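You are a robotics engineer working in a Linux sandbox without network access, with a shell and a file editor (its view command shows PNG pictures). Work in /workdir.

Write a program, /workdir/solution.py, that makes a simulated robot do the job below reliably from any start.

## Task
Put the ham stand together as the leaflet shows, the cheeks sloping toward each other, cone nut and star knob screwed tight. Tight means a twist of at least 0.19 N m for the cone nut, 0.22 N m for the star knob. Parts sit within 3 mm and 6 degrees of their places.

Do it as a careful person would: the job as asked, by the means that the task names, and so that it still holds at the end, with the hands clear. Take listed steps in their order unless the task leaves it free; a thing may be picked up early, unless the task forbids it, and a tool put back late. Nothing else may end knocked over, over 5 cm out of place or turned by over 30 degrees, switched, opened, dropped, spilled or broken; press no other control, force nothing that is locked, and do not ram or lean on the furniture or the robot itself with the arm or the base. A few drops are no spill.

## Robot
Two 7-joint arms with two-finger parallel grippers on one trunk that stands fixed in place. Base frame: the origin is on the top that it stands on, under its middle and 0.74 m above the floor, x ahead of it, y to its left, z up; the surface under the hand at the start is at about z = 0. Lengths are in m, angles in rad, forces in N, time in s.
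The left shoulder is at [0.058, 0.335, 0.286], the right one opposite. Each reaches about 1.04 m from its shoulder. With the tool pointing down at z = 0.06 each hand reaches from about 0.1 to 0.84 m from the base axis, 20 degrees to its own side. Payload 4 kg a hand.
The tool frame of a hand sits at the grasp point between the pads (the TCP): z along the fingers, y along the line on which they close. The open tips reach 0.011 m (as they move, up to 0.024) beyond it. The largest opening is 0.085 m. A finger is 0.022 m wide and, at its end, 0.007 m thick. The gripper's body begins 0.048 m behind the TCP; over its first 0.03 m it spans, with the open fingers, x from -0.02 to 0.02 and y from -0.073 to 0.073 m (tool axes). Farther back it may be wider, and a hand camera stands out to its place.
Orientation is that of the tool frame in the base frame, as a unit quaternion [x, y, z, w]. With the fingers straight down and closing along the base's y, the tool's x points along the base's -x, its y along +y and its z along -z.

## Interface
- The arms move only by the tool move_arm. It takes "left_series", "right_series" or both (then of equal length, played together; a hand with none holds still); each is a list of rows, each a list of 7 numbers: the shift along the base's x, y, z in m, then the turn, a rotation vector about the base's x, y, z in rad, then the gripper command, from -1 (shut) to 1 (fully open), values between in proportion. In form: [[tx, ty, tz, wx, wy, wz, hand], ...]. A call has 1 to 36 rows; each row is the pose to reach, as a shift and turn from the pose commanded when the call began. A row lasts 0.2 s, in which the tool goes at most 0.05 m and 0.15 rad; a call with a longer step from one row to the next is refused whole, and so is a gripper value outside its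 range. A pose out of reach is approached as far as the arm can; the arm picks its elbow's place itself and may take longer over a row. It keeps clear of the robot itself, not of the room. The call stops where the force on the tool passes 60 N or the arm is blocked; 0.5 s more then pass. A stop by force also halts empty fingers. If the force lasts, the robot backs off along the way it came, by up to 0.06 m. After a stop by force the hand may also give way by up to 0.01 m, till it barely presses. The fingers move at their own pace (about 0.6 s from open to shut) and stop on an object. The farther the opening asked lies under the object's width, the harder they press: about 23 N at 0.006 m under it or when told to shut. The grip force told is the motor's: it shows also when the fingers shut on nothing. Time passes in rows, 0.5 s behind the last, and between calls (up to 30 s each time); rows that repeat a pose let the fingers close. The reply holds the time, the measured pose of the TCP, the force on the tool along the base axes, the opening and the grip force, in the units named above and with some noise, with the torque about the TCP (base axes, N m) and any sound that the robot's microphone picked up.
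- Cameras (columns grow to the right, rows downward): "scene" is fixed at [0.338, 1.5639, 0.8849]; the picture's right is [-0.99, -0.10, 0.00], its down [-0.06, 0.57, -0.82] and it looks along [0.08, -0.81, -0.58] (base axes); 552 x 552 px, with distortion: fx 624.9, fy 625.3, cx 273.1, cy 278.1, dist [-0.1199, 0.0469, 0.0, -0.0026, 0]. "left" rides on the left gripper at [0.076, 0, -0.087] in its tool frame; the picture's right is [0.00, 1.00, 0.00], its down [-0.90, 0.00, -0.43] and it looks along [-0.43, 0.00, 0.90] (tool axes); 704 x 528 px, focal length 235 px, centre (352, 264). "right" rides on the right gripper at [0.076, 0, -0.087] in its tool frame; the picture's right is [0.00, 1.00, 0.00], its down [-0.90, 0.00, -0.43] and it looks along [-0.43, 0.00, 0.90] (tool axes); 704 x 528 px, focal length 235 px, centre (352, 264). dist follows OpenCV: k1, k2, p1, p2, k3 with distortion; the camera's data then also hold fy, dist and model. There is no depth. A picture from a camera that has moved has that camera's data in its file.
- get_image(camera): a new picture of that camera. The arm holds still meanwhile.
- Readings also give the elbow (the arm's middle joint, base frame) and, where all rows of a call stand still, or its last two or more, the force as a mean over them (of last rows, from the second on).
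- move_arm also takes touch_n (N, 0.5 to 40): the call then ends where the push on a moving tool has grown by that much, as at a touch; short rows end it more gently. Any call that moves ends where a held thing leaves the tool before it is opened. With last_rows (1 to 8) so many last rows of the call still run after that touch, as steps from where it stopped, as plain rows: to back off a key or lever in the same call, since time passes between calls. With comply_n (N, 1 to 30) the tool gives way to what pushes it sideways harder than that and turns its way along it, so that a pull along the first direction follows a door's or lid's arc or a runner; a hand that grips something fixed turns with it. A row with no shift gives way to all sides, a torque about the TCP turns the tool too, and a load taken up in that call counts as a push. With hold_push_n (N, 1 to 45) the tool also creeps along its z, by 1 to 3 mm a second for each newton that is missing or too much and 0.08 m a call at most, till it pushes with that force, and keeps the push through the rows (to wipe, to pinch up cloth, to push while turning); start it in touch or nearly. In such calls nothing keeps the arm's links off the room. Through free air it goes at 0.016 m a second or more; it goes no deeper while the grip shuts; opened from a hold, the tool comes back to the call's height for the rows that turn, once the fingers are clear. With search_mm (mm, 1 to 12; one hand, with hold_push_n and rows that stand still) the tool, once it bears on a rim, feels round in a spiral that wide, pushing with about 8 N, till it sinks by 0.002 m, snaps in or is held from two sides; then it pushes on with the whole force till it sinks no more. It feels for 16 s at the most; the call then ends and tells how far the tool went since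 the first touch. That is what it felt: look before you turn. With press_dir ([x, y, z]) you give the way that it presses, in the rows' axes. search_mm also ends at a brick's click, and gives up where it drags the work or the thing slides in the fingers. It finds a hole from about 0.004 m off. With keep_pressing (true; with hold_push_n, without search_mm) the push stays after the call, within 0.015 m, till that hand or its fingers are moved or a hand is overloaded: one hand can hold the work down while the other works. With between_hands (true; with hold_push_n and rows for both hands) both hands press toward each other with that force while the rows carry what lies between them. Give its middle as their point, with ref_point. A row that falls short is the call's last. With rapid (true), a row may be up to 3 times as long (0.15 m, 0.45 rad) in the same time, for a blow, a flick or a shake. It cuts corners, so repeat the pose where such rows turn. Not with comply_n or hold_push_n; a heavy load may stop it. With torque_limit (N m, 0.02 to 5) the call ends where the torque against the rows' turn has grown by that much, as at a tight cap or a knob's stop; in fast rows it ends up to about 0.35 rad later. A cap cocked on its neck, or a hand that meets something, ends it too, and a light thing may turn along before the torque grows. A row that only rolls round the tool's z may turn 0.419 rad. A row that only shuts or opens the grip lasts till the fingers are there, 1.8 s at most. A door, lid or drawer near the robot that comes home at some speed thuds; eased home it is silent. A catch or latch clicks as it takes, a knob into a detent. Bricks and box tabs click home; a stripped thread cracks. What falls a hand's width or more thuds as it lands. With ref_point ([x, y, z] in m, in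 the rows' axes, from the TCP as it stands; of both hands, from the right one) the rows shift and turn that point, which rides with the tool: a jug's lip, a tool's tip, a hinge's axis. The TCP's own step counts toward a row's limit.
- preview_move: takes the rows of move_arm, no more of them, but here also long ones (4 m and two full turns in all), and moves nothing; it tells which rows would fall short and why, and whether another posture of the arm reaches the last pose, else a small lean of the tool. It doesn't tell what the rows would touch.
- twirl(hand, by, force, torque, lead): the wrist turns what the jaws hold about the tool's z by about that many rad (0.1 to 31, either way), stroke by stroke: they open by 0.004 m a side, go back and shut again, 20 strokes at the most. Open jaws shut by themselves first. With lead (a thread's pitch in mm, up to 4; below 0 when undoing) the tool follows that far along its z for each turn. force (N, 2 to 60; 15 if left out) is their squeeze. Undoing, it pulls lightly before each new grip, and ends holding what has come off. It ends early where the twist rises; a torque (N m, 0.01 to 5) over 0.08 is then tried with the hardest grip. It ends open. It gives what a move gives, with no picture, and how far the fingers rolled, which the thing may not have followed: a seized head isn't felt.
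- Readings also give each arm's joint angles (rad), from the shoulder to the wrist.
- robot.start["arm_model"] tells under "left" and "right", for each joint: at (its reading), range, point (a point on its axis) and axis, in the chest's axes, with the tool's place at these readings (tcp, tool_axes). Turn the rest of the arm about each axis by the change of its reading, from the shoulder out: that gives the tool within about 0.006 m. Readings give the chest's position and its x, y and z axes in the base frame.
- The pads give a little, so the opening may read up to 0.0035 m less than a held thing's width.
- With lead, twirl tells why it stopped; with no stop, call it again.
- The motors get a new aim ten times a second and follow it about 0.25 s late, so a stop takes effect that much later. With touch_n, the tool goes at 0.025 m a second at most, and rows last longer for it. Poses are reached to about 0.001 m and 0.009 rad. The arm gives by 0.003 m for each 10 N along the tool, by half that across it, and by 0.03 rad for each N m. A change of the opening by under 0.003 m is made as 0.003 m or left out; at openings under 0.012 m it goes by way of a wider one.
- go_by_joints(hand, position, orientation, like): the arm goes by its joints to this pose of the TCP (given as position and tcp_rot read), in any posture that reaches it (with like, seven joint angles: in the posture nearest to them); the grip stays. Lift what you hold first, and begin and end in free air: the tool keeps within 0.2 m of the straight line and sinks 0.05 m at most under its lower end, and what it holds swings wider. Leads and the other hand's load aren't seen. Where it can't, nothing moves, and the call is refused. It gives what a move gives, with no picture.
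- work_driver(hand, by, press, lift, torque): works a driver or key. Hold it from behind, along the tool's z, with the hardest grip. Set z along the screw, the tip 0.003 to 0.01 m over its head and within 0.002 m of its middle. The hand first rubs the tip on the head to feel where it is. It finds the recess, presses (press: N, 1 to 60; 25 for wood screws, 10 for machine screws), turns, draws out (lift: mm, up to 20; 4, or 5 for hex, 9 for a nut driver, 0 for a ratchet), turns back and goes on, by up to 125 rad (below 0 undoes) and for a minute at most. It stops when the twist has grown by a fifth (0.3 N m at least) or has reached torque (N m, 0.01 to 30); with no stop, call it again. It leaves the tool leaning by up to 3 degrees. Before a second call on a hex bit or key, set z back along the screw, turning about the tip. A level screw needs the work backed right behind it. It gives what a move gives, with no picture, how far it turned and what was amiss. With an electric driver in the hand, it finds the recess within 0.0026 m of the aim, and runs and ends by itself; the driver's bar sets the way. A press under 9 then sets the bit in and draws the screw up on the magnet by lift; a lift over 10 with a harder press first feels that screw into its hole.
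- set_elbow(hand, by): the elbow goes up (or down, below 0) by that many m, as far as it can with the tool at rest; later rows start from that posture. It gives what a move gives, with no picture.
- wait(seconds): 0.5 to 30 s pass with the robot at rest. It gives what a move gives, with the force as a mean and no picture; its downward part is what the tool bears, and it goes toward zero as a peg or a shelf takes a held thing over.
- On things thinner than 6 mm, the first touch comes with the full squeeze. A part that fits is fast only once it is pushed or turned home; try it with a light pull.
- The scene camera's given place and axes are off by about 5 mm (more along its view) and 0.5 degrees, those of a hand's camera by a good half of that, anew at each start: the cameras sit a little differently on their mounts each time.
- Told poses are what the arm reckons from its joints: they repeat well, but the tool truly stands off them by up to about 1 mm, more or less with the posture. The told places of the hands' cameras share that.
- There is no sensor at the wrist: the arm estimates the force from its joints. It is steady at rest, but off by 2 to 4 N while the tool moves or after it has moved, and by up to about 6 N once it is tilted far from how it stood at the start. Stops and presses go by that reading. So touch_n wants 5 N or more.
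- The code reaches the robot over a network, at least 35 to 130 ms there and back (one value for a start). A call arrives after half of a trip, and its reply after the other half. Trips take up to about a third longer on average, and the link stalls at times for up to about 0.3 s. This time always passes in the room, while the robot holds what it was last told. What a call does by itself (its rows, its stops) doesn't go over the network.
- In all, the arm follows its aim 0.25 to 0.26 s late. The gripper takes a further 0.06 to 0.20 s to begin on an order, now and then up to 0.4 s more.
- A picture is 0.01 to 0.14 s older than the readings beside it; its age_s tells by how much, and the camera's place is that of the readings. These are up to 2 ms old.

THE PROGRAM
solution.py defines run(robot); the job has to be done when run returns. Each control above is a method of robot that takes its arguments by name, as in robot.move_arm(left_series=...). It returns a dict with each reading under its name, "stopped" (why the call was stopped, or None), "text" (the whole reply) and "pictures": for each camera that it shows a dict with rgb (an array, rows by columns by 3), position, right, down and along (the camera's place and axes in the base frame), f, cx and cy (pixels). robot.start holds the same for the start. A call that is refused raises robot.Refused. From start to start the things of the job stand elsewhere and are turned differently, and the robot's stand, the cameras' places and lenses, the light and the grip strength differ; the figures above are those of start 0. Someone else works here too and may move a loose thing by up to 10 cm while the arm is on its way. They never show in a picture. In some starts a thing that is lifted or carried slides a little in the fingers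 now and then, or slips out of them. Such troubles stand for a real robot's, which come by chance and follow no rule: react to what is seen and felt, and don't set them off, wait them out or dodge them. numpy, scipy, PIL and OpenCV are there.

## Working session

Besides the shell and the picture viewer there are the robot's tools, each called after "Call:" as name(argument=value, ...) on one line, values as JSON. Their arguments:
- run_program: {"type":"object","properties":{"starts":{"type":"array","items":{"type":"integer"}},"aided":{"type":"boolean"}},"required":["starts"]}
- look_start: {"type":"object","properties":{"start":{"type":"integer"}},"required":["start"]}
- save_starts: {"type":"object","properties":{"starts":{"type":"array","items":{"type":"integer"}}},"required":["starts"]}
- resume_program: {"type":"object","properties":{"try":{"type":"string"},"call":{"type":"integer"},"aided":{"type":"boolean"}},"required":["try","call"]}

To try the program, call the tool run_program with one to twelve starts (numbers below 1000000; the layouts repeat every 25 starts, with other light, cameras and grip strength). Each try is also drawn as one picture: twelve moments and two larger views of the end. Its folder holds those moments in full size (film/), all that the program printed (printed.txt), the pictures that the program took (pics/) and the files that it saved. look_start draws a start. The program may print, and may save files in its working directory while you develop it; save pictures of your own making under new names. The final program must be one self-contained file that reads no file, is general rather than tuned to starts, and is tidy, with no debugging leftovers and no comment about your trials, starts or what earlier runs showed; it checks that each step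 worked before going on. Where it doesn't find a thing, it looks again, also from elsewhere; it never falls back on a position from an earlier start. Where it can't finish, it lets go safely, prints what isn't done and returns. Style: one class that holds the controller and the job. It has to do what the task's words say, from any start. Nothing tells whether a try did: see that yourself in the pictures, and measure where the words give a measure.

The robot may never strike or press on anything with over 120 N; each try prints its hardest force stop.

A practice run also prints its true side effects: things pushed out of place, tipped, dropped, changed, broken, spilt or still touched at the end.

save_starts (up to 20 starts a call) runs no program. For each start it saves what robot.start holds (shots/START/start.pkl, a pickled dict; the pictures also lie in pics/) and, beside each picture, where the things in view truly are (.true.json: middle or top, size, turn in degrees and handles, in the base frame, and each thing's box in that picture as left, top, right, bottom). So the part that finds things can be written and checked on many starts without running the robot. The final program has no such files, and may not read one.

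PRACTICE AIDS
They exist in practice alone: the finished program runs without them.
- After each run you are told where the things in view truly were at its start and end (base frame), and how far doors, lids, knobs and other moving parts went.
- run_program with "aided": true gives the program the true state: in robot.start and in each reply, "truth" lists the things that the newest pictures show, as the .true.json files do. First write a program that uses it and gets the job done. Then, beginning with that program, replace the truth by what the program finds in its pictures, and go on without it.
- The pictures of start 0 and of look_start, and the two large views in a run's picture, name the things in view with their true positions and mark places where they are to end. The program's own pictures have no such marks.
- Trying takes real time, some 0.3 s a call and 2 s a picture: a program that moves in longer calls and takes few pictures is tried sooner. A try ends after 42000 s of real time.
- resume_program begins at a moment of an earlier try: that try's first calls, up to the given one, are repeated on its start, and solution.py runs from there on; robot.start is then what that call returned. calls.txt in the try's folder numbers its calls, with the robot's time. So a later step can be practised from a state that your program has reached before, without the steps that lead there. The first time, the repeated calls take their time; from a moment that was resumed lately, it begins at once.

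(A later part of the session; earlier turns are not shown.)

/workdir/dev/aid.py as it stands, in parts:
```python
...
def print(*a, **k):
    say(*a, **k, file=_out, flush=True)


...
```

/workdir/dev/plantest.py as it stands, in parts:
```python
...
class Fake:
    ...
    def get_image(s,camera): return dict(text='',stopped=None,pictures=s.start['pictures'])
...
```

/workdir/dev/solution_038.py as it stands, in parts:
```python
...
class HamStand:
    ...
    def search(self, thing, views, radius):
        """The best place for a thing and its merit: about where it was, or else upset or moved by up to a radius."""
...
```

View /workdir/v/a.png

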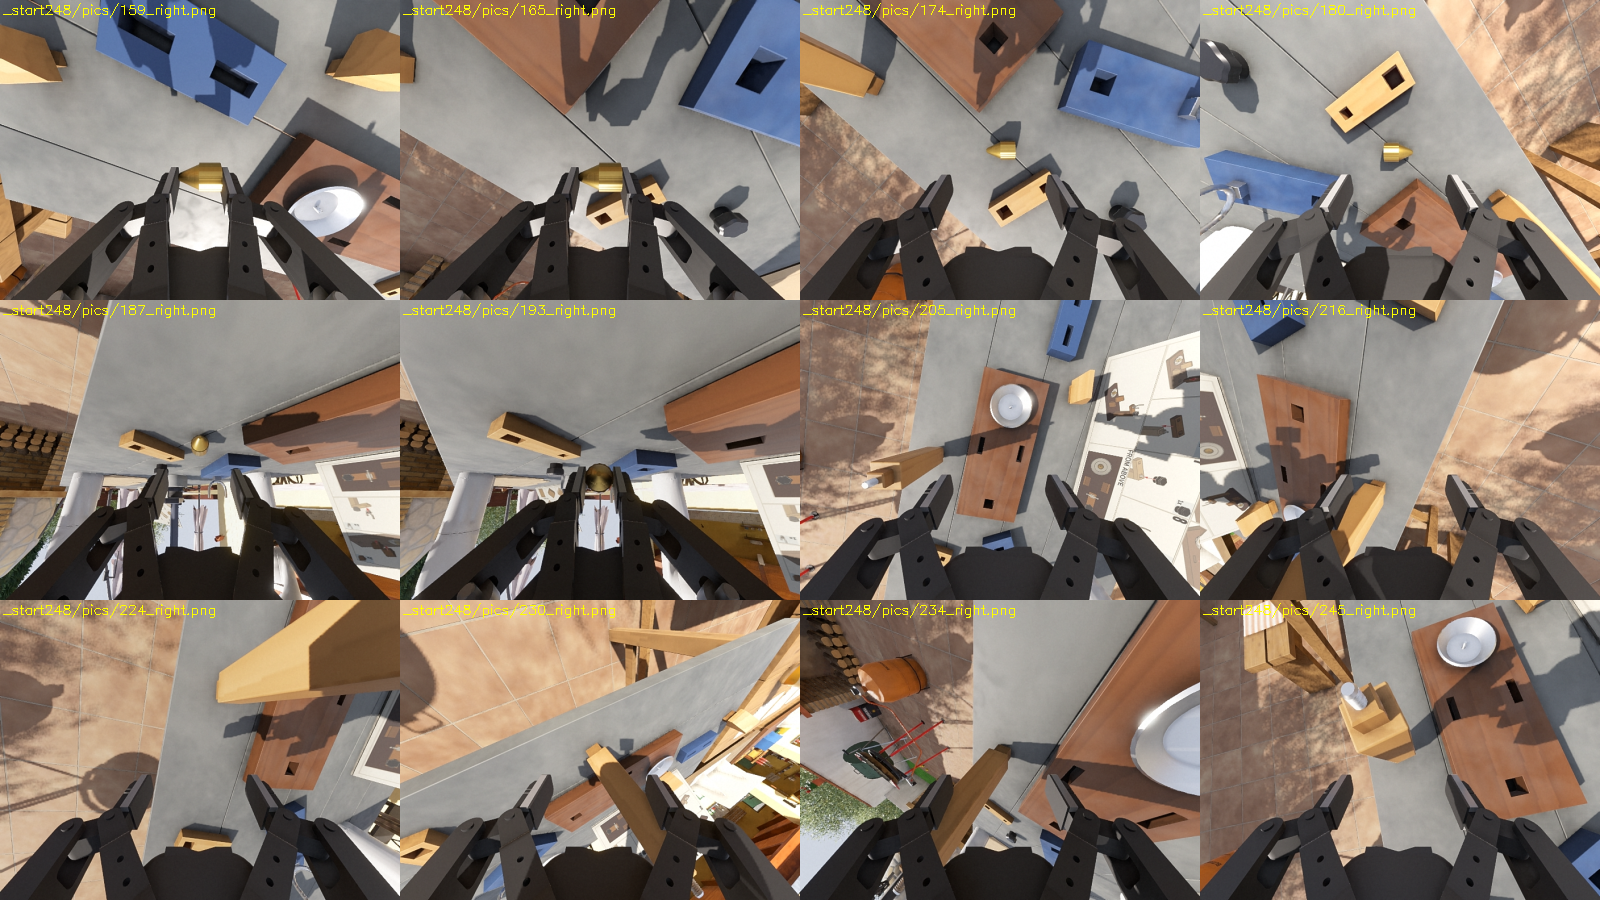

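View /workdir/v/b.png

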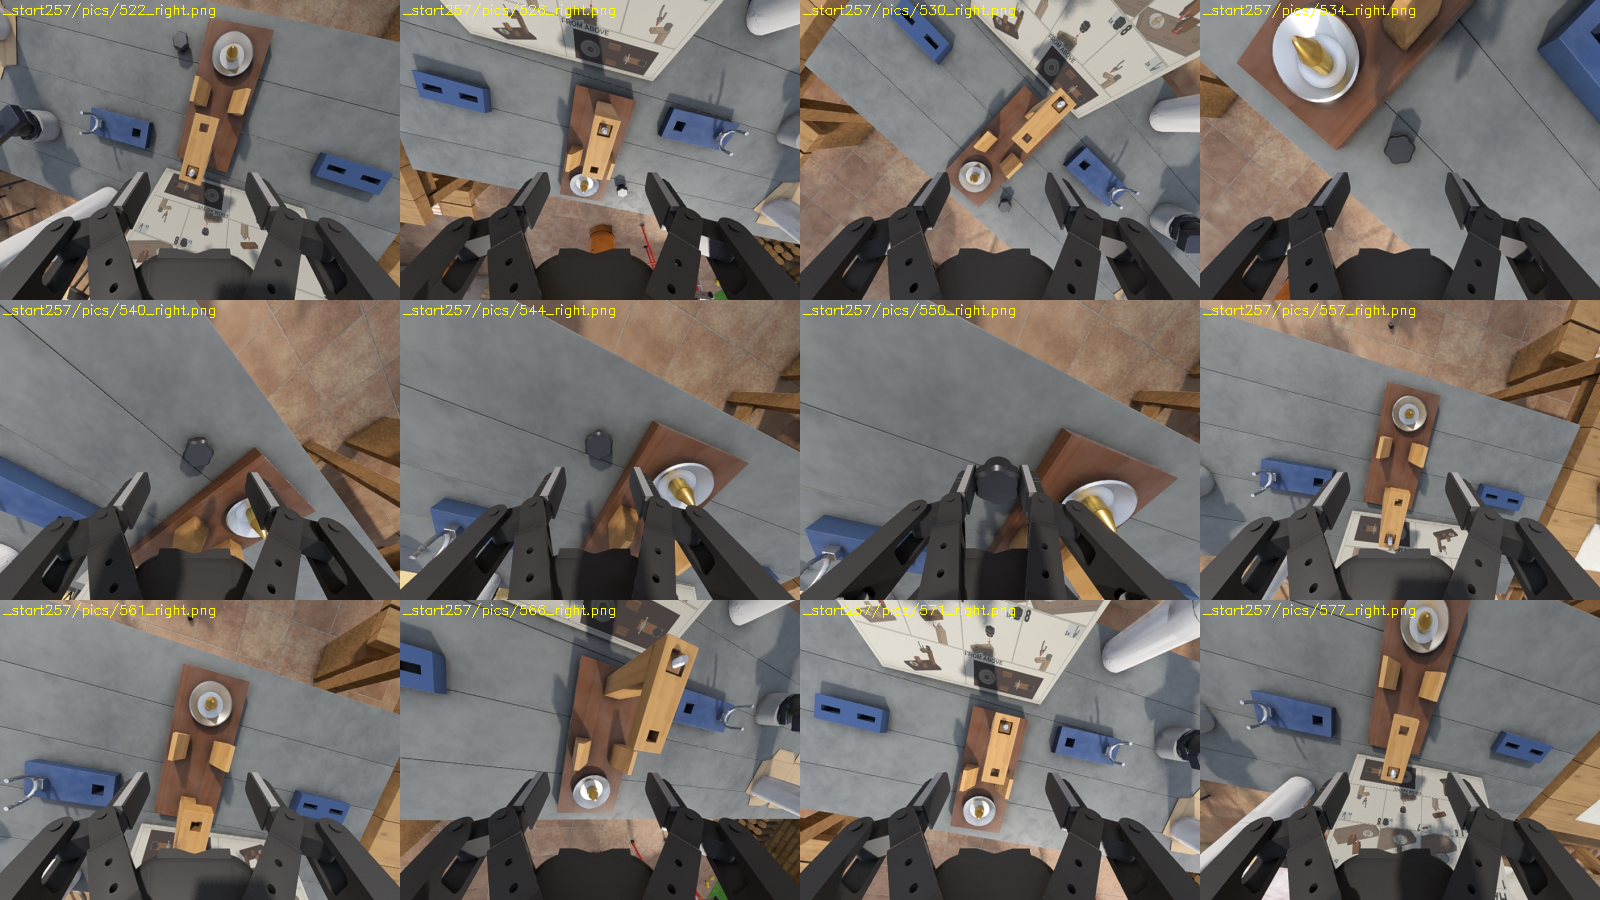

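```bash
cd /workdir && python3 - <<'E'
import glob
for run,pics in (('038_start248',(187,193,201,224,230,234,259,265)),('038_start257',(544,550,557))):
    calls=[l.split() for l in open(f'runs/{run}/calls.txt')]
    gi=[c for c in calls if c[3]=='get_image']
    ps=sorted(int(f.split('/')[-1].split('_')[0]) for f in glob.glob(f'runs/{run}/pics/*.png'))[3:]
    print(run,len(gi),len(ps),{p:gi[ps.index(p)][:2] for p in pics})
E
cat dev/src/d_motion.py; sed -n 80,200p dev/aid.py
```

```text
038_start248 144 144 {187: ['156', '318.3'], 193: ['162', '327.4'], 201: ['169', '339.7'], 224: ['190', '372.1'], 230: ['196', '382.2'], 234: ['200', '388.9'], 259: ['222', '447.0'], 265: ['228', '456.7']}
038_start257 288 288 {544: ['493', '1078.8'], 550: ['499', '1089.4'], 557: ['506', '1101.2']}


# ---------------------------------------------------------------- the arms

HANDS = ("left", "right")
UPPER_ARM, FOREARM, WRIST_TO_TCP, FULL_OPENING, STAND_OFF = 0.4208, 0.3143, 0.3095, 0.085, 0.08
CAMERA = pose((0.076, 0, -0.087), (0, -0.442, 0)) @ spin(np.pi / 2)
MAST = hulls([lathe((52, 0), (52, 90), count=12), box((-160, 60), 64, (85, 120)),
              np.vstack([box((-45, 5), 30, (110, 120)), box((-300, -170), 60, (690, 700))])])
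COLUMN = hulls([lathe((55, 0), (55, 345), count=12)])


def posture(shoulder, tools):
    """Elbow, wrist and last joint of an arm with its elbow up, and its slack: below 0 it is out of its range."""
    along = tools[..., :3, 2]
    wrist = tools[..., :3, 3] - WRIST_TO_TCP * along
    stretch, line = length(wrist - shoulder), unit(wrist - shoulder)
    side = unit(np.cross(Z, line))
    out = (UPPER_ARM ** 2 - FOREARM ** 2 + stretch ** 2) / (2 * stretch)
    rise = np.sqrt((UPPER_ARM ** 2 - out ** 2).clip(0))
    elbow = shoulder + out[..., None] * line + rise[..., None] * np.cross(line, side)
    forearm = unit(wrist - elbow)
    hinge = unit(np.cross(forearm, along))
    bend, twist = np.arccos(dot(forearm, along).clip(-1, 1)), np.arccos(dot(side, hinge).clip(-1, 1))
    roll = np.arctan2(dot(np.cross(hinge, -tools[..., :3, 1]), along), dot(hinge, -tools[..., :3, 1]))
    slack = np.min([(0.730 - stretch) / 0.04, (stretch - 0.25) / 0.04, (bend - 0.25) / 0.25, (1.98 - bend) / 0.25,
                    (2.0 - twist) / 0.4, (2.9 - np.abs(roll)) / 0.4, (2.5 - np.abs(heading(line))) / 0.4,
                    (dot(elbow - shoulder, np.cross(side, Z)) - 0.03) / 0.05,
                    (length((wrist - shoulder)[..., :2]) - 0.13) / 0.06], axis=0)
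    return Record(elbow=elbow, wrist=wrist, roll=roll, slack=slack)


def to_polar(shoulder, tool):
    """A tool pose as the wrist's bearing and distance, the TCP's height, the tool's lean (2) and its roll."""
    arm = posture(shoulder, tool)
    bearing = heading(arm.wrist - shoulder)
    local = (spin(-bearing) @ tool)[:3, :3]
    lean = unit(np.cross(-Z, local[:, 2])) * np.arccos(np.clip(-local[2, 2], -1, 1))
    roll = heading(Rotation.from_rotvec(-lean).apply(local[:, 0]))
    roll -= 2 * np.pi * np.round((roll + arm.roll) / (2 * np.pi))
    return np.array([bearing, length((arm.wrist - shoulder)[:2]), tool[2, 3], lean[0], lean[1], roll])


def from_polar(shoulder, polar):
    tools = spin(polar[:, 0]) @ pose(turn=polar[:, [3, 4, 4]] * (1, 1, 0)) @ spin(polar[:, 5]) @ spin(np.pi, X)
    outward = np.column_stack([np.cos(polar[:, 0]), np.sin(polar[:, 0])])
    tools[:, :2, 3] = shoulder[:2] + polar[:, 1:2] * outward + WRIST_TO_TCP * tools[:, :2, 2]
    tools[:, 2, 3] = polar[:, 2]
    return tools


def polar_span(change):
    """About how far the hand moves, in m, for a change of polar coordinates."""
    return length(change * (0.6, 1, 1, 0.3, 0.3, 0.2))


def polar_path(stations):
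    legs = [np.linspace(start, end, int(polar_span(end - start) / 0.012) + 2)[1:]
            for start, end in zip(stations, stations[1:])]
    return np.vstack([stations[0], *legs])


def detours(first, last, chance):
    """Stations between two polar poses: the direct way, ways at several heights, then ways drawn by chance."""
    def lifted(polar, height):
        height = max(height, polar[2])
        rise = height + WRIST_TO_TCP * np.cos(length(polar[3:5])) - 0.286
        nearest = 0.08 + np.sqrt(max(FOREARM ** 2 - (UPPER_ARM - rise) ** 2, 0))
        farthest = np.sqrt(max(0.72 ** 2 - rise ** 2, 0.04))
        return np.array([polar[0], np.clip(polar[1], nearest, farthest), height, *polar[3:]])

    yield [first, last]
    for height in (0.3, 0.38, 0.46, 0.24, 0.19, 0.14, 0.0):
        yield [first, lifted(first, height), lifted(last, height), last]
    while True:
        middle = first + chance.uniform(size=6) * (last - first) + chance.normal(size=6) * (0.2, 0.1, 0, 0.2, 0.2, 0.3)
        heights = chance.uniform(0.1, 0.55) * chance.uniform(0.3, 1, size=3)
        yield [first, lifted(first, heights[0]), lifted(middle, heights[1]), lifted(last, heights[2]), last]


def easing(at_ends, to_ends, rate, most):
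    """The margin that a path has to keep: what its ends have, and more and more away from them."""
    return (at_ends[:, None] + rate * to_ends).min(axis=0).clip(None, most)


def paced(tools, step):
    """Rows along a path, at most a step apart, that start and end gently."""
    tools = np.array(tools)
    ways = np.maximum(length(np.diff(tools[:, :3, 3], axis=0)), length(turn_between(tools[:-1], tools[1:])) / 3)
    along = np.append(0, np.cumsum(ways + 1e-9))
    count = int(along[-1] / step) + 3
    speeds = np.minimum(np.minimum(np.arange(count), np.arange(count)[::-1]) + 1, 3)
    at = (np.cumsum(speeds) / speeds.sum() * along[-1]).clip(None, along[-1])
    turns = Slerp(along, Rotation.from_matrix(tools[:, :3, :3]))(at).as_rotvec()
    return pose(np.column_stack([np.interp(at, along, tools[:, axis, 3]) for axis in range(3)]), turns)


def straight(start, end, step=0.01):
    """Poses from one to another, the first left out."""
    shift, turn = end[:3, 3] - start[:3, 3], turn_between(start, end)
    count = int(max(length(shift) / step, length(turn) / (4 * step))) + 1
    share = np.arange(1, count + 1)[:, None] / count
    tools = pose(turn=share * turn) @ start
    tools[:, :3, 3] = start[:3, 3] + share * shift
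    return tools


def hand_balls(opening):
    """The hand as balls (x, y, z, radius) in the tool's frame."""
    tip, half = fingertip(opening), opening / 2
    balls = [(0, 0, z, 0.04) for z in (-0.11, -0.14, -0.17, -0.2, -0.24)]
    balls += [(0, 0, -0.3, 0.06), (0.083, 0, -0.095, 0.026), (-0.038, 0, -0.095, 0.028), (0.068, 0, -0.149, 0.022)]
    for side in (1, -1):
        balls += [(0, side * 0.02, -0.07, 0.022), (0.068, side * 0.03, -0.149, 0.022)]
        balls += [(x, side * (half + y), tip, 0) for x in (-0.0105, 0.0105) for y in (0, 0.007)]
        balls += [(x, side * (half + 0.004), tip - back, 0.004)
                  for x in (-0.007, 0, 0.007) for back in (0.004, 0.012, 0.02, 0.028)]
        knuckles = np.linspace((half + 0.013, tip - 0.038), (0.054 + 0.12 * opening, -0.06 - 0.2 * opening), 5)
        balls += [(x, side * y, z, 0.01) for x in (-0.01, 0.01) for y, z in knuckles]
    return np.array(balls)


def swept(balls):
    """The hand's balls, and behind its widest ones the space that they sweep on the way in, with a margin."""
    widest = balls[length(balls[:, :2]) + balls[:, 3] > 0.061]
    return np.vstack([balls, *[widest + (0, 0, -back, 0.003) for back in np.arange(0.005, STAND_OFF, 0.01)]])


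def hand_screens(opening):
    """The hand as solids that hide things from its own camera."""
    tip, half = fingertip(opening) / MM, opening / 2 / MM
    finger = [box(23, (half + 1.5, half + 8), (tip - 38, tip + 1)),
              np.vstack([box(16, (half + 7, half + 11), (tip - 6, tip)), box(22, (half + 4, half + 17), (tip - 52, tip - 36))]),
              np.vstack([box(39, (half - 5, half + 7), (tip - 52, tip - 46)), box(39, (6, 20), (-95, -85))]),
              np.vstack([box(30, (half + 5, half + 29), (tip - 56, tip - 46)), box(30, (20, 78), (-110, -80))])]
    palm = np.vstack([box(34, 34, (-60, -52)), ring(38, -110, 8), ring(38, -76, 8)])
    return hulls([palm] + [solid * (1, side, 1) for solid in finger for side in (1, -1)])


def limb_balls(shoulder, elbow, wrist):
    """Balls along an arm from its shoulder to its wrist, wider about the elbow, whose place is less sure."""
    share = np.linspace(0.15, 1, 7)[:, None]
    elbow, wrist = elbow[..., None, :], wrist[..., None, :]
    centres = np.concatenate([shoulder + share * (elbow - shoulder), wrist + share * (elbow - wrist)], axis=-2)
    return centres, 0.05 + 0.025 * np.tile(share[:, 0], 2)


def obstacle(frame, model):
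    corners = np.vstack(model.solids)
    middle = (corners.min(axis=0) + corners.max(axis=0)) / 2
    return Record(planes=[planes @ inverse(frame) for planes in model.planes], middle=carry(frame, middle[None])[0],
                  radius=length(corners - middle).max())


def clearance(centres, radii, obstacles, far=0.05):
    """For each set of balls, the least gap to the table and to the obstacles, up to far."""
    radii = np.broadcast_to(radii, centres.shape[:-1])
    gaps = np.minimum(centres[..., 2] - radii, far)
    for each in obstacles:
        near = length(centres - each.middle) < each.radius + radii + far
        if near.any():
            points = np.vstack([centres[near].T, np.ones(near.sum())])
            depth = np.min([(planes @ points).max(axis=0) for planes in each.planes], axis=0)
            gaps[near] = np.minimum(gaps[near], depth - radii[near])
    return gaps.min(axis=-1)
        for n, t in self.truth.items():
            self.things[names.get(n, n)] = Record(name=names.get(n, n), kind=KINDS[TRUE_KINDS[t["name"]]], place=true_place(t))

    def terr(self, kind, place):
        corners = carry(place, np.vstack(kind.model.solids)); mid = carry(place, kind.middle[None])[0]
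        T = [t for n, t in self.truth.items() if n.startswith(kind.name)]
        if not T: return f"at {mm(mid)} z{place[:3,2].round(2)}"
        t = min(T, key=lambda t: length(mid - t["centre"]))
        e = mid - t["centre"]
        tilt = np.degrees(np.arccos(np.clip(place[2, 2], -1, 1)))
        yaw = (np.degrees(heading(place[:3, 0])) - t["yaw"] + 45) % 90 - 45
        return f"err {mm(e)} tilt {tilt:.0f}/{t['tilt']} dyaw {0 if kind.round else yaw:.0f}" + (" <<<BAD" if length(e) > .008 and kind.name != "leaflet" else "")

    def shot(self, thing, place, view, text):
        im = overlay([(thing.kind.model, place)], view, 300, 25); cv2.putText(im, f"{len(SHOTS)} {thing.kind.name} {text}", (3, 14), 0, .5, (0, 255, 255), 1)
        SHOTS.append(cv2.imencode(".jpg", im)[1]); return f"#{len(SHOTS) - 1}"

    def seek(self, thing, views, centre, radius, tumbled=False):
        t = time.time(); place, merit = super().seek(thing, views, centre, radius, tumbled)
        print(f"    seek {thing.name} v{len(views)} r{radius:.2f}{' tumbled' * tumbled} merit {merit:.2f}", self.terr(thing.kind, place), self.shot(thing, place, views[-1], f"{merit:.2f}"), f"{time.time()-t:.1f}s")
        return place, merit

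    def regain(self, thing, views, spread, freedom, pivot, earlier=()):
        t = time.time(); place, merit = super().regain(thing, views, spread, freedom, pivot, earlier)
        d = inverse(pivot)[:3, :3] @ (carry(place, thing.kind.middle[None]) - carry(thing.place, thing.kind.middle[None]))[0]
        print(f"    {'inhand' if freedom is GRIPPED else 'regain'} {thing.name} merit {merit:.2f} moved {mm(d)} {np.degrees(length(turn_between(place, thing.place))):.1f}deg",
              self.terr(thing.kind, place), self.shot(thing, place, views[-1], f"{merit:.2f}"), f"{time.time()-t:.1f}s")
        return place, merit

    def track(self, thing, views):
        old = thing.place; LAST_FIT.clear(); ok = super().track(thing, views); place, support = next((f for f in LAST_FIT if f[0] is thing.place), max(LAST_FIT, key=lambda f: f[1]))
        print(f"    track {thing.name} {support:.2f}/{len(LAST_FIT)} moved {mm((place - old)[:3, 3])} {np.degrees(turn_between(old, place)).round(1)}", self.terr(thing.kind, place), self.shot(thing, place, views[-1], f"{support:.2f}"))
        return ok

    def calibrate(self, views):
        super().calibrate(views); m = views[0].mount
        print("    calibrate", len(views), mm(m[:3, 3]), np.degrees(turn_between(np.eye(4), m)).round(2), self.terr(KINDS["board"], self.things["board"].place))

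    def plan(self, thing, step):
        t = time.time(); p = super().plan(thing, step)
        tool = thing.place @ p.twin @ p.grip.tool
        print(f"   plan {step.name} {p.hand} cost {p.cost:.2f} direct {p.direct} grip {mm(p.grip.tool[:3,3])} z{p.grip.tool[:3,2].round(2)} w{p.grip.width} lean {np.degrees(np.arccos(-tool[2,2].clip(-1,1))):.0f} {time.time()-t:.1f}s")
        return p

    def inspect(self, thing, step):
        r = super().inspect(thing, step); shift, turn, _ = misfit(thing.kind, thing.place, self.seat(step))
        print(f"   inspect {step.name} {r[0]} {r[1]} {mm(shift)} {np.degrees(turn):.1f}deg"); return r

    def lower(self, hand, depth):
        r = super().lower(hand, depth); load = self.loads[hand]
        if getattr(self, "aim", None) is not None: print(f"    lower {r} {mm((load.thing.place - self.aim)[:3, 3])} F{self.force(hand)}")
        return r

    def feel_in(self, hand, step, seat):
        self.aim = seat
        try: super().feel_in(hand, step, seat)
        finally: self.aim = None

    def recover(self, step):
        self.mishaps.append(f"{step.kind.name}:{self.calls}"); print("!! TROUBLE", self.calls, traceback.format_exc().strip().split("\n")[-1]); super().recover(step)

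    def advance(self, step):
        if step.name != getattr(self, "last_step", None): print("=====", step.name, "call", self.calls, "t", self.state["clock"])
        self.last_step = step.name; self.save(f"s{self.calls}"); super().advance(step)

    def locate(self, thing):
        print("   locate", thing.name, self.calls); return super().locate(thing)

    def lean(self):
        r = super().lean(); print("   lean", mm([r])); return r

    def straighten(self):
        print("   straighten", self.calls); return super().straighten()

    def set_down(self, hand, step):
        print("   set_down", self.calls); return super().set_down(hand, step)

    def review(self, *a):
        print("   review", self.calls); super().review(*a)

    def order(self, control, **a):
        self.calls += 1
        r = super().order(control, **a)
        self.note_truth()
        hand = a.get("hand") or ("left" if "left_series" in a else "right")
        if control == "get_image":
            self.pics.append(dict({k: v for k, v in self.state["pictures"][a["camera"]].items() if k != "rgb"}, camera=a["camera"], truth=self.state.get("truth"), call=self.calls,
                                  state={k: v for k, v in self.state.items() if k.startswith(("left_", "right_"))}, things={n: t.place.copy() for n, t in self.things.items()},
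                                  mount=self.mounts[a["camera"]].copy()))
        elif (r and "as much as was asked" not in r) or self.loud or ("reach" in self.state["text"] and control != "set_elbow") or control not in ("move_arm", "set_elbow"):
            extra = " | ".join(l for l in self.state["text"].split("\n") if not l.startswith(("left_", "right_", "chest", "clock", "left joints", "right joints")))
            print(f"  [{self.calls}] {control}", {k: v for k, v in a.items() if "series" not in k}, mm(self.state[hand + "_position"]), "F", self.state[hand + "_wrist_force"],
                  "T", self.state[hand + "_wrist_torque"], "w", self.opening(hand), self.state[hand + "_grasp_force"], extra)
        elif "sound" in self.state["text"]:
            print(f"  [{self.calls}] SOUND", [l for l in self.state["text"].split("\n") if "sound" in l])
        return r

    def travel(self, hand, goal):
        ok = super().travel(hand, goal)
        if not ok: print(f"  [{self.calls}] travel FAILED", hand, brief(goal), self.state[hand + "_joint angles"], f"slack {posture(self.shoulders[hand], goal).slack:.2f}")
        return ok

    def save(self, name="state"):
        things = {n: (t.kind.name, t.place) for n, t in self.things.items()}
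        pickle.dump(dict(things=things, built=list(self.built), mounts=self.mounts, jaws=self.jaws, working=self.working, calibrated=self.calibrated, threads=self.threads, calls=self.calls), open(f"{name}.pkl", "wb"))

    def restore(self, path):
        d = pickle.load(open(path, "rb"))
        self.things = {n: Record(name=n, kind=KINDS[k], place=p) for n, (k, p) in d.pop("things").items()}
        self.built = {n: self.things[n] for n in d.pop("built")}; self.unseen = []
        vars(self).update(d)

    def dump(self):
        pickle.dump(self.pics, open("pics.pkl", "wb")); pickle.dump(SHOTS, open("fits.pkl", "wb"))
        say("built", len(self.built), "calls", self.calls, "troubles", *self.mishaps)


def run(robot):
    j = Dev(robot)
    try: j.work()
    except Exception: print(traceback.format_exc()); say(traceback.format_exc()[-400:])
```

```bash
cd /workdir && cat dev/src/f_finding.py
```

```text
    # ------------------------------------------------------------ looking

    def view_from(self, camera):
        """A camera's newest picture as a view, which knows what the robot hides in it."""
        view = make_view(self.state["pictures"][camera])
        view.mount, view.aim = self.mounts[camera], None
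        view.screens = [(np.eye(4), MAST, 0)] + [(np.eye(4), self.arm_solids(hand), 0) for hand in HANDS if hand != camera]
        view.held = {load.thing.name: load.thing.place for load in self.loads.values() if load}
        if camera in HANDS:
            view.screens += [(self.tool(camera), hand_screens(self.opening(camera)), 0.7 * MM),
                             (pose(self.shoulders[camera] * (1, 1, 0)), COLUMN, 0)]
        return view

    def look(self, camera):
        self.order("get_image", camera=camera)
        return self.view_from(camera)

    def among(self, views, thing, searching=False):
        """Views in which the other known things hide what stands behind them, and a look-alike hides itself too."""
        found = []
        for view in views:
            others = [(view.held.get(other.name, other.place), other.kind.model,
                       0.006 if thing and other.kind is thing.kind else 0.0005)
                      for other in self.things.values() if other is not thing]
            found.append(Record(**{**vars(view), "screens": view.screens + others}))
            if searching:
                found[-1].depth = depth_map(found[-1])
                if not view.cues:
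                    read_cues(view)
        return found

    def viewpoints(self, hand, point, distance):
        """Tool poses from which the hand's camera faces a point, and what each one costs."""
        lean, bearing, roll, farther = np.reshape(np.meshgrid(
            (0, 0.3, 0.6), np.arange(8) * np.pi / 4, np.arange(12) * np.pi / 6, (1, 1.2, 1.5, 2)), (4, -1))
        tools = spin(bearing) @ spin(lean, Y) @ spin(roll - bearing) @ spin(np.pi, X)
        eyes = tools @ CAMERA
        tools[:, :3, 3] = point - distance * farther[:, None] * eyes[:, :3, 2] - eyes[:, :3, 3]
        gaps, arm_gaps, slack = self.room(hand, tools, self.body(hand), self.obstacles(hand))
        costs = 4 * (farther - 1) + (1 - slack).clip(0) + 200 * (0.025 - arm_gaps).clip(0)
        costs[(gaps < 0.025) | (arm_gaps < 0.01) | (slack < 0.1)] = np.inf
        others = [(thing.place, thing.kind.bulk, 0.01) for thing in self.things.values()
                  if length((middle_of(thing.kind, thing.place) - point)[:2]) > 0.03]
        costs += 3 * hidden((tools @ CAMERA)[:, :3, 3], point + 0.02 * Z, others)
        return tools, costs + 0.15 * length(turn_between(self.tool(hand), tools))

    def view_of(self, hand, point, distance, earlier=(), steep=1.0):
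        """Takes the camera to face a point, if it can from above, and unlike earlier views."""
        tools, costs = self.viewpoints(hand, point, distance)
        eyes = tools @ CAMERA
        costs += 3 * steep * eyes[:, 2, 2]
        alike = [view.told for view in earlier if view.aim is not None and length(view.aim - point) < 0.1]
        if alike:
            costs -= np.min([4 * length(eyes[:, :3, 2] - told[:3, 2]).clip(0, 0.6)
                             + 0.3 * length(turn_between(told, eyes)) for told in alike], axis=0)
        for choice in np.argsort(costs)[:4]:
            if np.isfinite(costs[choice]) and self.travel(hand, tools[choice]):
                break
        view = self.look(hand)
        view.aim = point
        return view

    def least_seen(self, views, centre, radius):
        """The spot on the table, about a centre, that is most worth another look."""
        spots = centre * (1, 1, 0) + radius * np.reshape(np.mgrid[-1:1:25j, -1:1:25j, 0:1], (3, -1)).T
        spots += np.outer(self.ground(spots) + 0.02, Z)
        need = np.exp(-2 * (length((spots - centre)[:, :2]) / radius) ** 2) * (spots[:, 0] > -0.1)
        need *= clearance(spots[:, None], 0, [obstacle(thing.place, thing.kind.bulk) for thing in self.things.values()]) > 0
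        for view in self.among(views, None):
            local = carry(inverse(eye_of(view)), spots)
            shown = project(view, local)[1] & ~hidden(spots, eye_of(view)[:3, 3], view.screens)
            need *= np.exp(-view.focal * shown / length(local) / 400)
        need = ndimage.gaussian_filter(need.reshape(25, 25), 1.5).ravel()
        for view in views:
            if view.aim is not None:
                need *= length(spots - view.aim).clip(0, 0.15)
        return spots[need.argmax()]

    def calibrate(self, views):
        """Finds how a camera sits on its hand, from views of the board taken from several sides."""
        board, mount, found = self.things["board"], views[0].mount, []
        level = pose(board.place[:3, 3] * (1, 1, 0), heading(board.place[:3, 0]) * Z)
        for shift in MM * np.vstack([(0, 0, 0), ring(5, 0, 5), ring(10, 0, 7)]):
            mount[:] = np.eye(4)
            place, support = fit(board.kind.model, pose(shift) @ level, self.among(views, board),
                                 (0.01, 0.01, 0.001, 0, 0, 0.05), reaches=(14, 10, 8, 6, 4, 3, 2, 2, 2, 2), calibrate=True)
            found.append((support, place, mount.copy()))
            if support > 0.78:
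                break
        _, place, mount[:] = max(found, key=lambda each: each[0])
        self.note(board, settle(board.kind, variants(board.kind, place[None]), self.among(views, board, True), LYING)[0])

    def take_turn(self, hand):
        """Makes a hand the working one. On its first turn it calibrates its camera."""
        if hand != self.working:
            self.require(self.park(HANDS[hand == "left"]), "the idle hand can't make way")
            self.working = hand
        if hand not in self.calibrated:
            views = []
            for _ in range(6):
                views.append(self.view_of(hand, self.things["board"].place[:3, 3] + 0.04 * Z, 0.25, views, 0))
            self.calibrate(views)
            self.calibrated.add(hand)

    def nearer_hand(self, point):
        return min(HANDS, key=lambda hand: length((point - self.shoulders[hand])[:2]) - 0.3 * (hand == self.working))

    # ------------------------------------------------------------ finding things

    def note(self, thing, place):
        """Notes where a thing is, which is never below the table; what has been built goes along with the board."""
        place = pose(-min(lowest(thing.kind, place), 0) * Z) @ place
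        if thing.kind.name == "board":
            for part in self.built.values():
                part.place = place @ inverse(thing.place) @ part.place
        thing.place = place
        self.things[thing.name] = thing

    def ground(self, spots):
        """How high a part would lie at these spots: on the table, the board, a block or the stand's arm."""
        heights = np.zeros(len(spots))
        for thing in self.things.values():
            if thing.name in ("board", "block", "holder") or thing is self.built.get("arm"):
                corner, frame = thing.kind.model.solids[0].max(axis=0), thing.place
                over = (np.abs((spots - frame[:3, 3])[:, :2] @ frame[:2, :2]) < corner[:2]).all(axis=1)
                heights[over] = np.maximum(heights[over], frame[2, 3] + corner[2])
        return heights

    def scatter(self, kind, spots, tumbled):
        """Guesses of how a thing lies at these spots: on one of its sides, or if it has tumbled, leaning on something."""
        count, chance = len(spots), self.chance
        rests = chance.integers(len(kind.rests), size=count)
        places = spin(chance.uniform(0, 2 * np.pi, count)) @ kind.rests[rests]
        heights = self.ground(spots) * bool(kind.grips)
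        heights -= kind.tenon * ((heights > 0) & (rests == 0) & (chance.uniform(size=count) < 0.7))
        if tumbled:
            places = pose(turn=chance.normal(size=(count, 3)) * 0.35) @ places
            low = carry(places, kind.outline[::len(kind.outline) // 40 + 1])[..., 2].min(axis=1)
            heights = chance.uniform(0, heights + 0.01) - low
        return pose(spots + np.outer(heights, Z)) @ places

    def seek(self, thing, views, centre, radius, tumbled=False):
        """The place within a radius at which the views show a thing best, and the merit of that place."""
        kind, views, chance = thing.kind, self.among(views, thing, True), self.chance
        count, size = int(3000 + 50000 * radius), 0.004 + 0.1 * min(kind.radius, 0.12)
        spots = centre * (1, 1, 0) + radius * np.sqrt(chance.uniform(size=(count, 1))) * (
            spin(chance.uniform(0, 2 * np.pi, count))[:, :3, 0])
        spots = np.vstack([centre * (1, 1, 0), spots[on_table(spots, kind.radius + 0.03, views) | (self.ground(spots) > 0)]])
        spots = spots[np.argsort(-likeness(kind, self.scatter(kind, spots, tumbled), views, 2 * size, 12))]
        spots = spots[np.sort(np.unique((spots / size).round(), axis=0, return_index=True)[1])[:500]]
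        spots = np.resize(spots, (10000, 3)) + chance.normal(size=(10000, 3)) * (size, size, 0)
        places = climb(kind, self.scatter(kind, spots, tumbled), views, np.array([1, 1, *[tumbled] * 3, 1]), chance)
        return settle(kind, variants(kind, places), views, LOOSE if tumbled else LYING)

    def survey(self):
        """Finds the board, then the other things round it, from above anything that may stand on the table."""
        board, middle = Record(name="board", kind=KINDS["board"]), np.array([0.45, 0, 0])
        views = [self.view_from(camera) for camera in self.state["pictures"]]
        for hand in HANDS:
            self.wake(hand)
        for _ in range(8):
            place, merit = self.seek(board, views, middle, 0.8)
            if merit > LIKELY:
                break
            spot = self.least_seen(views, middle, 0.7)
            views.append(self.view_of(self.nearer_hand(spot), spot, 0.42, views))
        self.require(merit > LIKELY, "the board was not found")
        self.note(board, place)
        hand = self.nearer_hand(place[:3, 3])
        self.park(HANDS[hand == "left"])
        self.working = hand

        missing = [Record(name=name, kind=KINDS[name]) for name in ("leaflet", "block", "holder")]
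        missing += [Record(name=step.name, kind=step.kind) for step in sorted(STEPS, key=lambda step: -step.kind.radius)]
        views = []
        while missing and len(views) < 18:
            for _ in range(3 if views else 6):
                views.append(self.view_of(hand, self.least_seen(views, board.place[:3, 3], 0.55), 0.4, views))
            self.calibrate(views)
            for thing in missing:
                place, merit = self.seek(thing, views, board.place[:3, 3], 0.6 if thing.name == "leaflet" else 0.8)
                if merit > LIKELY:
                    self.note(thing, place)
                    self.track(thing, views)
            missing = [thing for thing in missing if thing.name not in self.things]
        lost = [thing.name for thing in missing if thing.kind.grips]
        self.require(not lost, "not found: " + ", ".join(lost))
        self.unseen = []

    def track(self, thing, views):
        """Corrects a thing's place from some views. Tells whether they confirm it."""
        raised = thing.name == "board" or thing.kind.grips and self.ground(middle_of(thing.kind, thing.place)[None])[0]
        flat = None if raised else laid_flat(thing.kind, thing.place)
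        place, freedom = (thing.place, LYING) if flat is None else (flat, FLAT)
        views, found = self.among(views, thing), []
        for shift in MM * np.vstack([(0, 0, 0), ring(3.5, 0, 5), ring(7, 0, 7)]):
            fitted, support = fit(thing.kind.model, pose(shift) @ place, views, freedom)
            found.append((support - 10 * length((fitted - place)[:3, 3]), fitted))
            if found[-1][0] > 0.62:
                break
        support, place = max(found, key=lambda each: each[0])
        if support > LIKELY:
            self.note(thing, place)
        return support > LIKELY

    def regain(self, thing, views, spread, freedom, pivot, earlier=()):
        """The best place for a thing that may have slid or turned a little about a pivot, and its merit."""
        kind, views, guess = thing.kind, self.among(views, thing, True), thing.place
        for share in (1, 0.6, 0.3, 0.15):
            slips = self.chance.normal(size=(1500, 6)) * np.linspace(0, share, 1500)[:, None] ** 0.5 * spread
            twists = kind.round * share * self.chance.uniform(-0.55, 0.55, 1500)
            tried = pivot @ pose(slips[:, :3], slips[:, 3:]) @ inverse(pivot) @ guess @ spin(twists)
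            guess = tried[likeness(kind, tried, views, 0.003 * share).argmax()]
        turned = pivot @ pose(turn=np.outer((0.35, -0.35), spread[3:])) @ inverse(pivot) @ thing.place
        return settle(kind, [thing.place, *earlier, guess, *turned], views, freedom, pivot, [thing.place, *earlier])

    def search(self, thing, views, radius):
        """The best place for a thing and its merit: about where it was, or else upset or moved by up to a radius."""
        centre = middle_of(thing.kind, thing.place)
        place, merit = self.regain(thing, views, NUDGED, LYING, pose(centre))
        ways = [lambda: self.seek(thing, views, centre, radius)]
        if thing.kind.grips:
            ways += [lambda: self.regain(thing, views, UPSET, LOOSE, pose(centre)),
                     lambda: self.seek(thing, views, centre, radius, True)]
        for way in ways:
            if merit < SURE:
                other, its_merit = way()
                its_merit -= 0.06 * length(upper_side(thing.kind, other) - Z)
                if its_merit > merit + 0.03:
                    place, merit = other, its_merit
        return place, merit

    def locate(self, thing):
        """Looks closely at a thing, and if it is not where it should be, further and further round. Returns the close views."""
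        kind, views = thing.kind, []
        centre = aim = middle_of(kind, thing.place)
        reach = 0.12 + kind.radius
        self.unseen = [obstacle(pose(centre * (1, 1, 0)), hulls([lathe((reach / MM, 0), (reach / MM, kind.height / MM))]))]
        try:
            for radius in np.linspace(0.12, 0.75, 10):
                target = self.least_seen(views, centre, radius) if aim is None else aim
                hand = self.nearer_hand(target)
                self.take_turn(hand)
                if not self.loads[hand]:
                    self.set_jaws(hand, FULL_OPENING)
                for _ in range(1 if aim is None else 2):
                    views.append(self.view_of(hand, target, 0.3 if aim is None else 0.17 + 0.8 * kind.radius, views))
                place, merit = self.search(thing, views, radius)
                middle = middle_of(kind, place)
                close = aim is not None and length((middle - aim)[:2]) < 0.05
                if merit > LIKELY and close:
                    self.note(thing, place)
                    self.track(thing, views[-2:])
                    return views[-2:]
                aim = middle if merit > 0.7 * LIKELY and not close else None
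            raise LookupError(f"the {thing.name} was not found")
        finally:
            self.unseen = []
```

```bash
cd /workdir && cat > solution.py <<'E'
def run(robot):
    s = robot.start
    print({k: s[k] for k in ("clock", "stopped", "right_position", "right_gripper_width")}, [l for l in s["text"].split("\n") if not l.startswith(("left", "right", "chest"))])
    for k in range(3):
        r = robot.get_image(camera="scene")
        print(r["clock"], [(t["name"], t["centre"]) for t in r["truth"] if t["name"] in ("cone nut", "star knob")])
        robot.get_image(camera="right")
        r = robot.wait(seconds=0.5)
        print([l for l in r["text"].split("\n") if "sound" in l])
E
```

```text
(no output)
```

Call:
resume_program(try="038_start248", call=163, aided=true)

```text
start 248: the program crashed; ended at 330 s after 1 calls; force stops 0; side effects: ham cone on the floor; picture: runs/039_start248/film.png
truly, at the start (base frame, m): ham stand board middle [0.514, -0.329, 0.02], turned 137.0 degrees; stand post middle [0.588, -0.195, 0.1], turned -123.0 degrees; stand arm middle [0.372, -0.027, 0.009], turned 34.0 degrees; hoof rest middle [0.17, -0.155, 0.049], turned 164.0 degrees; side cheek middle [0.827, -0.663, 0.039], turned 163.0 degrees; side cheek middle [0.539, -0.558, 0.039], turned -32.0 degrees; steel dish middle [0.781, -0.439, 0.008], turned 17.0 degrees; cone nut middle [0.714, -0.519, 0.014], turned -20.0 degrees; star knob middle [0.215, 0.005, 0.014], turned -129.0 degrees; leaflet middle [0.35, -0.608, 0.133], turned 139.0 degrees; parts block middle [0.223, -0.171, 0.013], turned 164.0 degrees; cheek holder middle [0.686, -0.615, 0.013], turned 135.0 degrees
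truly, at the end (base frame, m): ham stand board middle [0.514, -0.329, 0.02], turned 137.0 degrees; stand post middle [0.588, -0.195, 0.1], turned -123.0 degrees; stand arm middle [0.372, -0.027, 0.009], turned 34.0 degrees; hoof rest middle [0.17, -0.155, 0.049], turned 164.0 degrees; side cheek middle [0.827, -0.663, 0.039], turned 163.0 degrees; side cheek middle [0.539, -0.558, 0.039], turned -32.0 degrees; steel dish middle [0.59, -0.4, 0.036], turned 45.0 degrees; cone nut middle [0.641, -0.095, -0.136], turned -153.0 degrees; star knob middle [0.215, 0.005, 0.014], turned -129.0 degrees; parts block middle [0.223, -0.171, 0.013], turned 164.0 degrees
{'clock': 330.4, 'stopped': 'stopped in row 9 (right hand): the held thing left the tool; the commanded pose is now the measured one', 'right_position': [0.5392, -0.1162, 0.1823], 'right_gripper_width': 0.0} ['clock: 330.4', 'heard: thud', 'stopped in row 9 (right hand): the held thing left the tool; the commanded pose is now the measured one']
Traceback (most recent call last):
  File "solution.py", line 6, in run
    print(r["clock"], [(t["name"], t["centre"]) for t in r["truth"] if t["name"] in ("cone nut", "star knob")])
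          ~^^^^^^^^^
KeyError: 'clock'
```

Call:
resume_program(try="038_start257", call=500, aided=true)

```text
start 257: the program crashed; ended at 1092 s after 1 calls; force stops 0; side effects: ham knob on the floor; picture: runs/040_start257/film.png
truly, at the start (base frame, m): ham stand board middle [0.551, -0.23, 0.02], turned -134.0 degrees; stand post middle [0.197, -0.019, 0.1], turned -40.0 degrees; stand arm middle [0.417, 0.021, 0.009], turned -117.0 degrees; hoof rest middle [0.216, -0.109, 0.049], turned 137.0 degrees; side cheek middle [0.858, -0.447, 0.039], turned -84.0 degrees; side cheek middle [0.68, -0.375, 0.039], turned 134.0 degrees; steel dish middle [0.775, -0.33, 0.008], turned -67.0 degrees; cone nut middle [0.968, -0.461, 0.014], turned -52.0 degrees; star knob middle [0.535, -0.052, 0.014], turned -112.0 degrees; leaflet middle [0.408, -0.535, 0.133], turned 137.0 degrees; parts block middle [0.256, -0.146, 0.013], turned 137.0 degrees; cheek holder middle [0.756, -0.545, 0.013], turned 135.0 degrees
truly, at the end (base frame, m): ham stand board middle [0.55, -0.23, 0.02], turned -134.0 degrees; stand post middle [0.457, -0.328, 0.106], turned -133.0 degrees; stand arm middle [0.481, -0.302, 0.186], turned -133.0 degrees; hoof rest middle [0.216, -0.109, 0.049], turned 137.0 degrees; side cheek middle [0.522, -0.196, 0.047], turned 46.0 degrees; side cheek middle [0.586, -0.257, 0.047], turned -133.0 degrees; steel dish middle [0.623, -0.154, 0.036], turned -74.0 degrees; cone nut middle [0.623, -0.154, 0.051], turned 129.0 degrees; star knob middle [0.817, 0.296, -0.59], turned -100.0 degrees; parts block middle [0.256, -0.146, 0.013], turned 137.0 degrees
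{'clock': 1092.2, 'stopped': 'stopped in row 9 (right hand): the held thing left the tool; the commanded pose is now the measured one', 'right_position': [0.5345, -0.1005, 0.243], 'right_gripper_width': 0.0} ['clock: 1092.2', 'heard: thud', 'stopped in row 9 (right hand): the held thing left the tool; the commanded pose is now the measured one']
Traceback (most recent call last):
  File "solution.py", line 6, in run
    print(r["clock"], [(t["name"], t["centre"]) for t in r["truth"] if t["name"] in ("cone nut", "star knob")])
          ~^^^^^^^^^
KeyError: 'clock'
```

```bash
cd /workdir && cp dev/solution_038.py solution.py && python3 - <<'E'
import glob,re,numpy as np
rows=[]
for f in sorted(glob.glob('runs/0*/log.txt')):
    L=open(f).read().split('\n')
    for i,l in enumerate(L):
        if 'left the tool' in l and 'move_arm' in l:
            p=np.array(re.search(r'\} \[([^\]]*)\]',l)[1].split(),float)
            nm=None
            for m in L[i+1:i+4]:
                if x:=re.search(r'the (.*?) slipped out',m): nm=x[1]
            if not nm: continue
            q=None
            for m in L[i+1:i+120]:
                if m.startswith('   plan') or m.startswith('====='): break
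                if (x:=re.match(r'    track '+nm+r' .*? at \[([^\]]*)\]',m)): q=np.array(x[1].split(),float)
            if q is not None: rows.append((nm.split()[-1],p[2],np.linalg.norm((q-p)[:2]),f.split('/')[1]))
for k in sorted({r[0] for r in rows}):
    print(k,' '.join(f'{r[1]:.0f}>{r[2]:.0f}' for r in sorted(rows) if r[0]==k))
E
cat dev/routes.py; sed -n '/^def on_table/,/^def /p;/^def likeness/,/^def /p;/^def settle/,/^def /p' solution.py
```

```text
"""routes.py SEED [LAYOUT...]: plans and routes of a whole job, with every estimate a little off"""
from plantest import *
seed=int(sys.argv[1])
for s in map(int,sys.argv[2:]) if len(sys.argv)>2 else range(25):
    j=setup(s);rng=np.random.default_rng(100*seed+s);out=[];t0=time.time();least=[1,1]
    for k,name in (('knob','star knob'),('hoof','hoof rest')): j.things.setdefault(name,Record(name=name,kind=KINDS[k],place=pose((.3,.05+.1*(k=='hoof'),0))))
    for o in j.things.values(): o.place=pose(rng.normal(size=3)*(.0015,.0015,0))@o.place
    def go(h,G,tag):
        r=j.route(h,G)
        if r is None: out.append('NOROUTE-'+tag)
        else: least[1]=min(least[1],j.room(h,r,j.body(h),j.obstacles(h))[1].min())
        put(j,h,G)
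    for step in STEPS:
        t=j.things[step.name];txt=step.kind.name+':'
        for k in range(4):
            p=HamStand.plan(j,t,step);h=p.hand
            if not np.isfinite(p.cost): txt+='NONE';break
            if h!=j.working: park(j,j.working);j.working=h
            j.state[h+'_gripper_width']=.085;tools,c=j.viewpoints(h,middle_of(t.kind,t.place),.17+.8*t.kind.radius)
            if np.isfinite(c).any(): go(h,tools[c.argmin()],'view')
            else: out.append('NOVIEW')
            t.place=t.place@p.twin;T=t.place@p.grip.tool;txt+=f"{h[0]}{p.cost:.0f}"
            j.state[h+'_gripper_width']=max(p.grip.opening,.06);go(h,T@pose(-STAND_OFF*Z),'pick')
            put(j,h,pose(.045*Z)@T);j.state[h+'_gripper_width']=p.grip.width
            j.loads[h]=load=Record(thing=t,width=p.grip.width,place=inverse(p.grip.held),grip=p.grip);t.place=j.tool(h)@load.place
            if p.direct: places,c,up=j.seat(step)@t.kind.twins,j.load_costs(h,j.passage(step)).max(axis=0),step.travel+HOVER+.02
            else:
                stops,rest,_=j.stops(t,step);c=(j.load_costs(h,stops)+rest.clip(None,70)[:,None]).ravel();places,up=(stops[:,None]@t.kind.twins).reshape(-1,4,4),.03
            if not np.isfinite(c).any(): txt+='NOPUT';j.loads[h]=None;break
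            P=places[j.handiest(h,places,c)];go(h,pose(up*Z)@P@inverse(load.place),'carry')
            j.loads[h]=None;t.place=P;put(j,h,P@inverse(load.place)@pose(-STAND_OFF*Z))
            if p.direct: break
            txt+='>'
        t.place=j.seat(step);j.built[step.name]=t;out.append(txt)
    say(s,' '.join(out),f'arm gap {1000*least[1]:.0f}',f'{time.time()-t0:.0f}s',flush=True)
def likeness(kind, places, views, blur, count=64, benefit=0.0):
    """How well a thing at each of these places agrees with the views: near 1 if wholly, near 0 if by chance.

    What the views hardly show is given the benefit as its value.
    """
    looks = aspects(kind.name)
    sums, weights = np.zeros((2, 3, len(places)))
    for view in views:
        frames = np.float32(inverse(eye_of(view)) @ places)
        middles = carry(frames, np.float32([kind.middle]))[:, 0]
        scale = view.focal / np.maximum(middles[:, 2], 0.05)
        near = (np.abs(project(view, middles)[0] - view.centre) < view.centre + (scale * kind.radius)[:, None]).all(1)
        frames, scale = frames[near], scale[near]
        side = np.argmin(np.einsum("ni,nij->nj", middles[near], frames[:, :3, :3]) @ looks.sides.T, axis=1)

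        local = carry(frames, looks.edges[side, :count])
        along = looks.along[side, :count] @ np.swapaxes(frames[:, :3, :3], 1, 2)
        along = along[..., :2] * local[..., 2:] - local[..., :2] * along[..., 2:]
        slants = np.rint(heading(along) * (SLANTS / np.pi) + SLANTS // 2).astype(np.intp) % SLANTS
        rows, columns, shown = probe(view, local)
        gaps = np.float32(view.cues["edges"][slants, rows, columns]) / np.float32(1 + blur * scale[:, None])
        findings = [(1 / (1 + gaps ** 2), shown)]
        for points in (looks.within, looks.beside):
            rows, columns, shown = probe(view, carry(frames, points[side, :count // 2]))
            findings.append((view.cues[kind.colour][rows, columns], shown))
        for index, (values, shown) in enumerate(findings):
            sums[index, near] += (values * shown).mean(axis=1) * scale
            weights[index, near] += shown.mean(axis=1) * scale
    edges, within, beside = (sums + 150 * benefit) / (weights + 150)
    return 0.6 * edges + 0.4 * (within - 0.6 * beside)


def distinct(kind, places, scores, count):
def settle(kind, places, views, freedom, pivot=None, known=()):
    """Fits a few guesses to the edges. Returns the best one and its merit.

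    A close call goes to the first guess, or to one that lies near a known place.
    """
    fitted, support = map(np.array, zip(*(fit(kind.model, place, views, freedom, pivot) for place in places)))
    merits = likeness(kind, fitted, views, 0.5 * MM) * (0.4 + support)
    ways = [min((length(shift) + 0.03 * turn for shift, turn, _ in (misfit(kind, each, place) for place in known)), default=0)
            for each in fitted]
    best = np.argmax(merits + 0.02 * (np.arange(len(merits)) == 0) - 8 * np.array(ways))
    idle_turn = kind.smooth * turn_between(np.eye(4), inverse(fitted[best]) @ places[0])[2]
    return fitted[best] @ spin(idle_turn), merits[best]


def on_table(spots, radius, views):
def on_table(spots, radius, views):
    """Whether the views show some of the table's top at a radius round these spots."""
    rings, top, seen = np.float32(spots[:, None] + ring(radius, 0, 6)), 0, 0
    for view in views:
        rows, columns, shown = probe(view, carry(np.float32(inverse(eye_of(view))), rings))
        top += (shown * (view.cues["table"] + view.cues["shade"])[rows, columns]).sum(axis=1)
        seen += shown.sum(axis=1)
    return top >= 0.15 * seen


# ---------------------------------------------------------------- the arms

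HANDS = ("left", "right")
UPPER_ARM, FOREARM, WRIST_TO_TCP, FULL_OPENING, STAND_OFF = 0.4208, 0.3143, 0.3095, 0.085, 0.08
CAMERA = pose((0.076, 0, -0.087), (0, -0.442, 0)) @ spin(np.pi / 2)
MAST = hulls([lathe((52, 0), (52, 90), count=12), box((-160, 60), 64, (85, 120)),
              np.vstack([box((-45, 5), 30, (110, 120)), box((-300, -170), 60, (690, 700))])])
COLUMN = hulls([lathe((55, 0), (55, 345), count=12)])


def posture(shoulder, tools):Traceback (most recent call last):
  File "<stdin>", line 7, in <module>
TypeError: 'NoneType' object is not subscriptable
```

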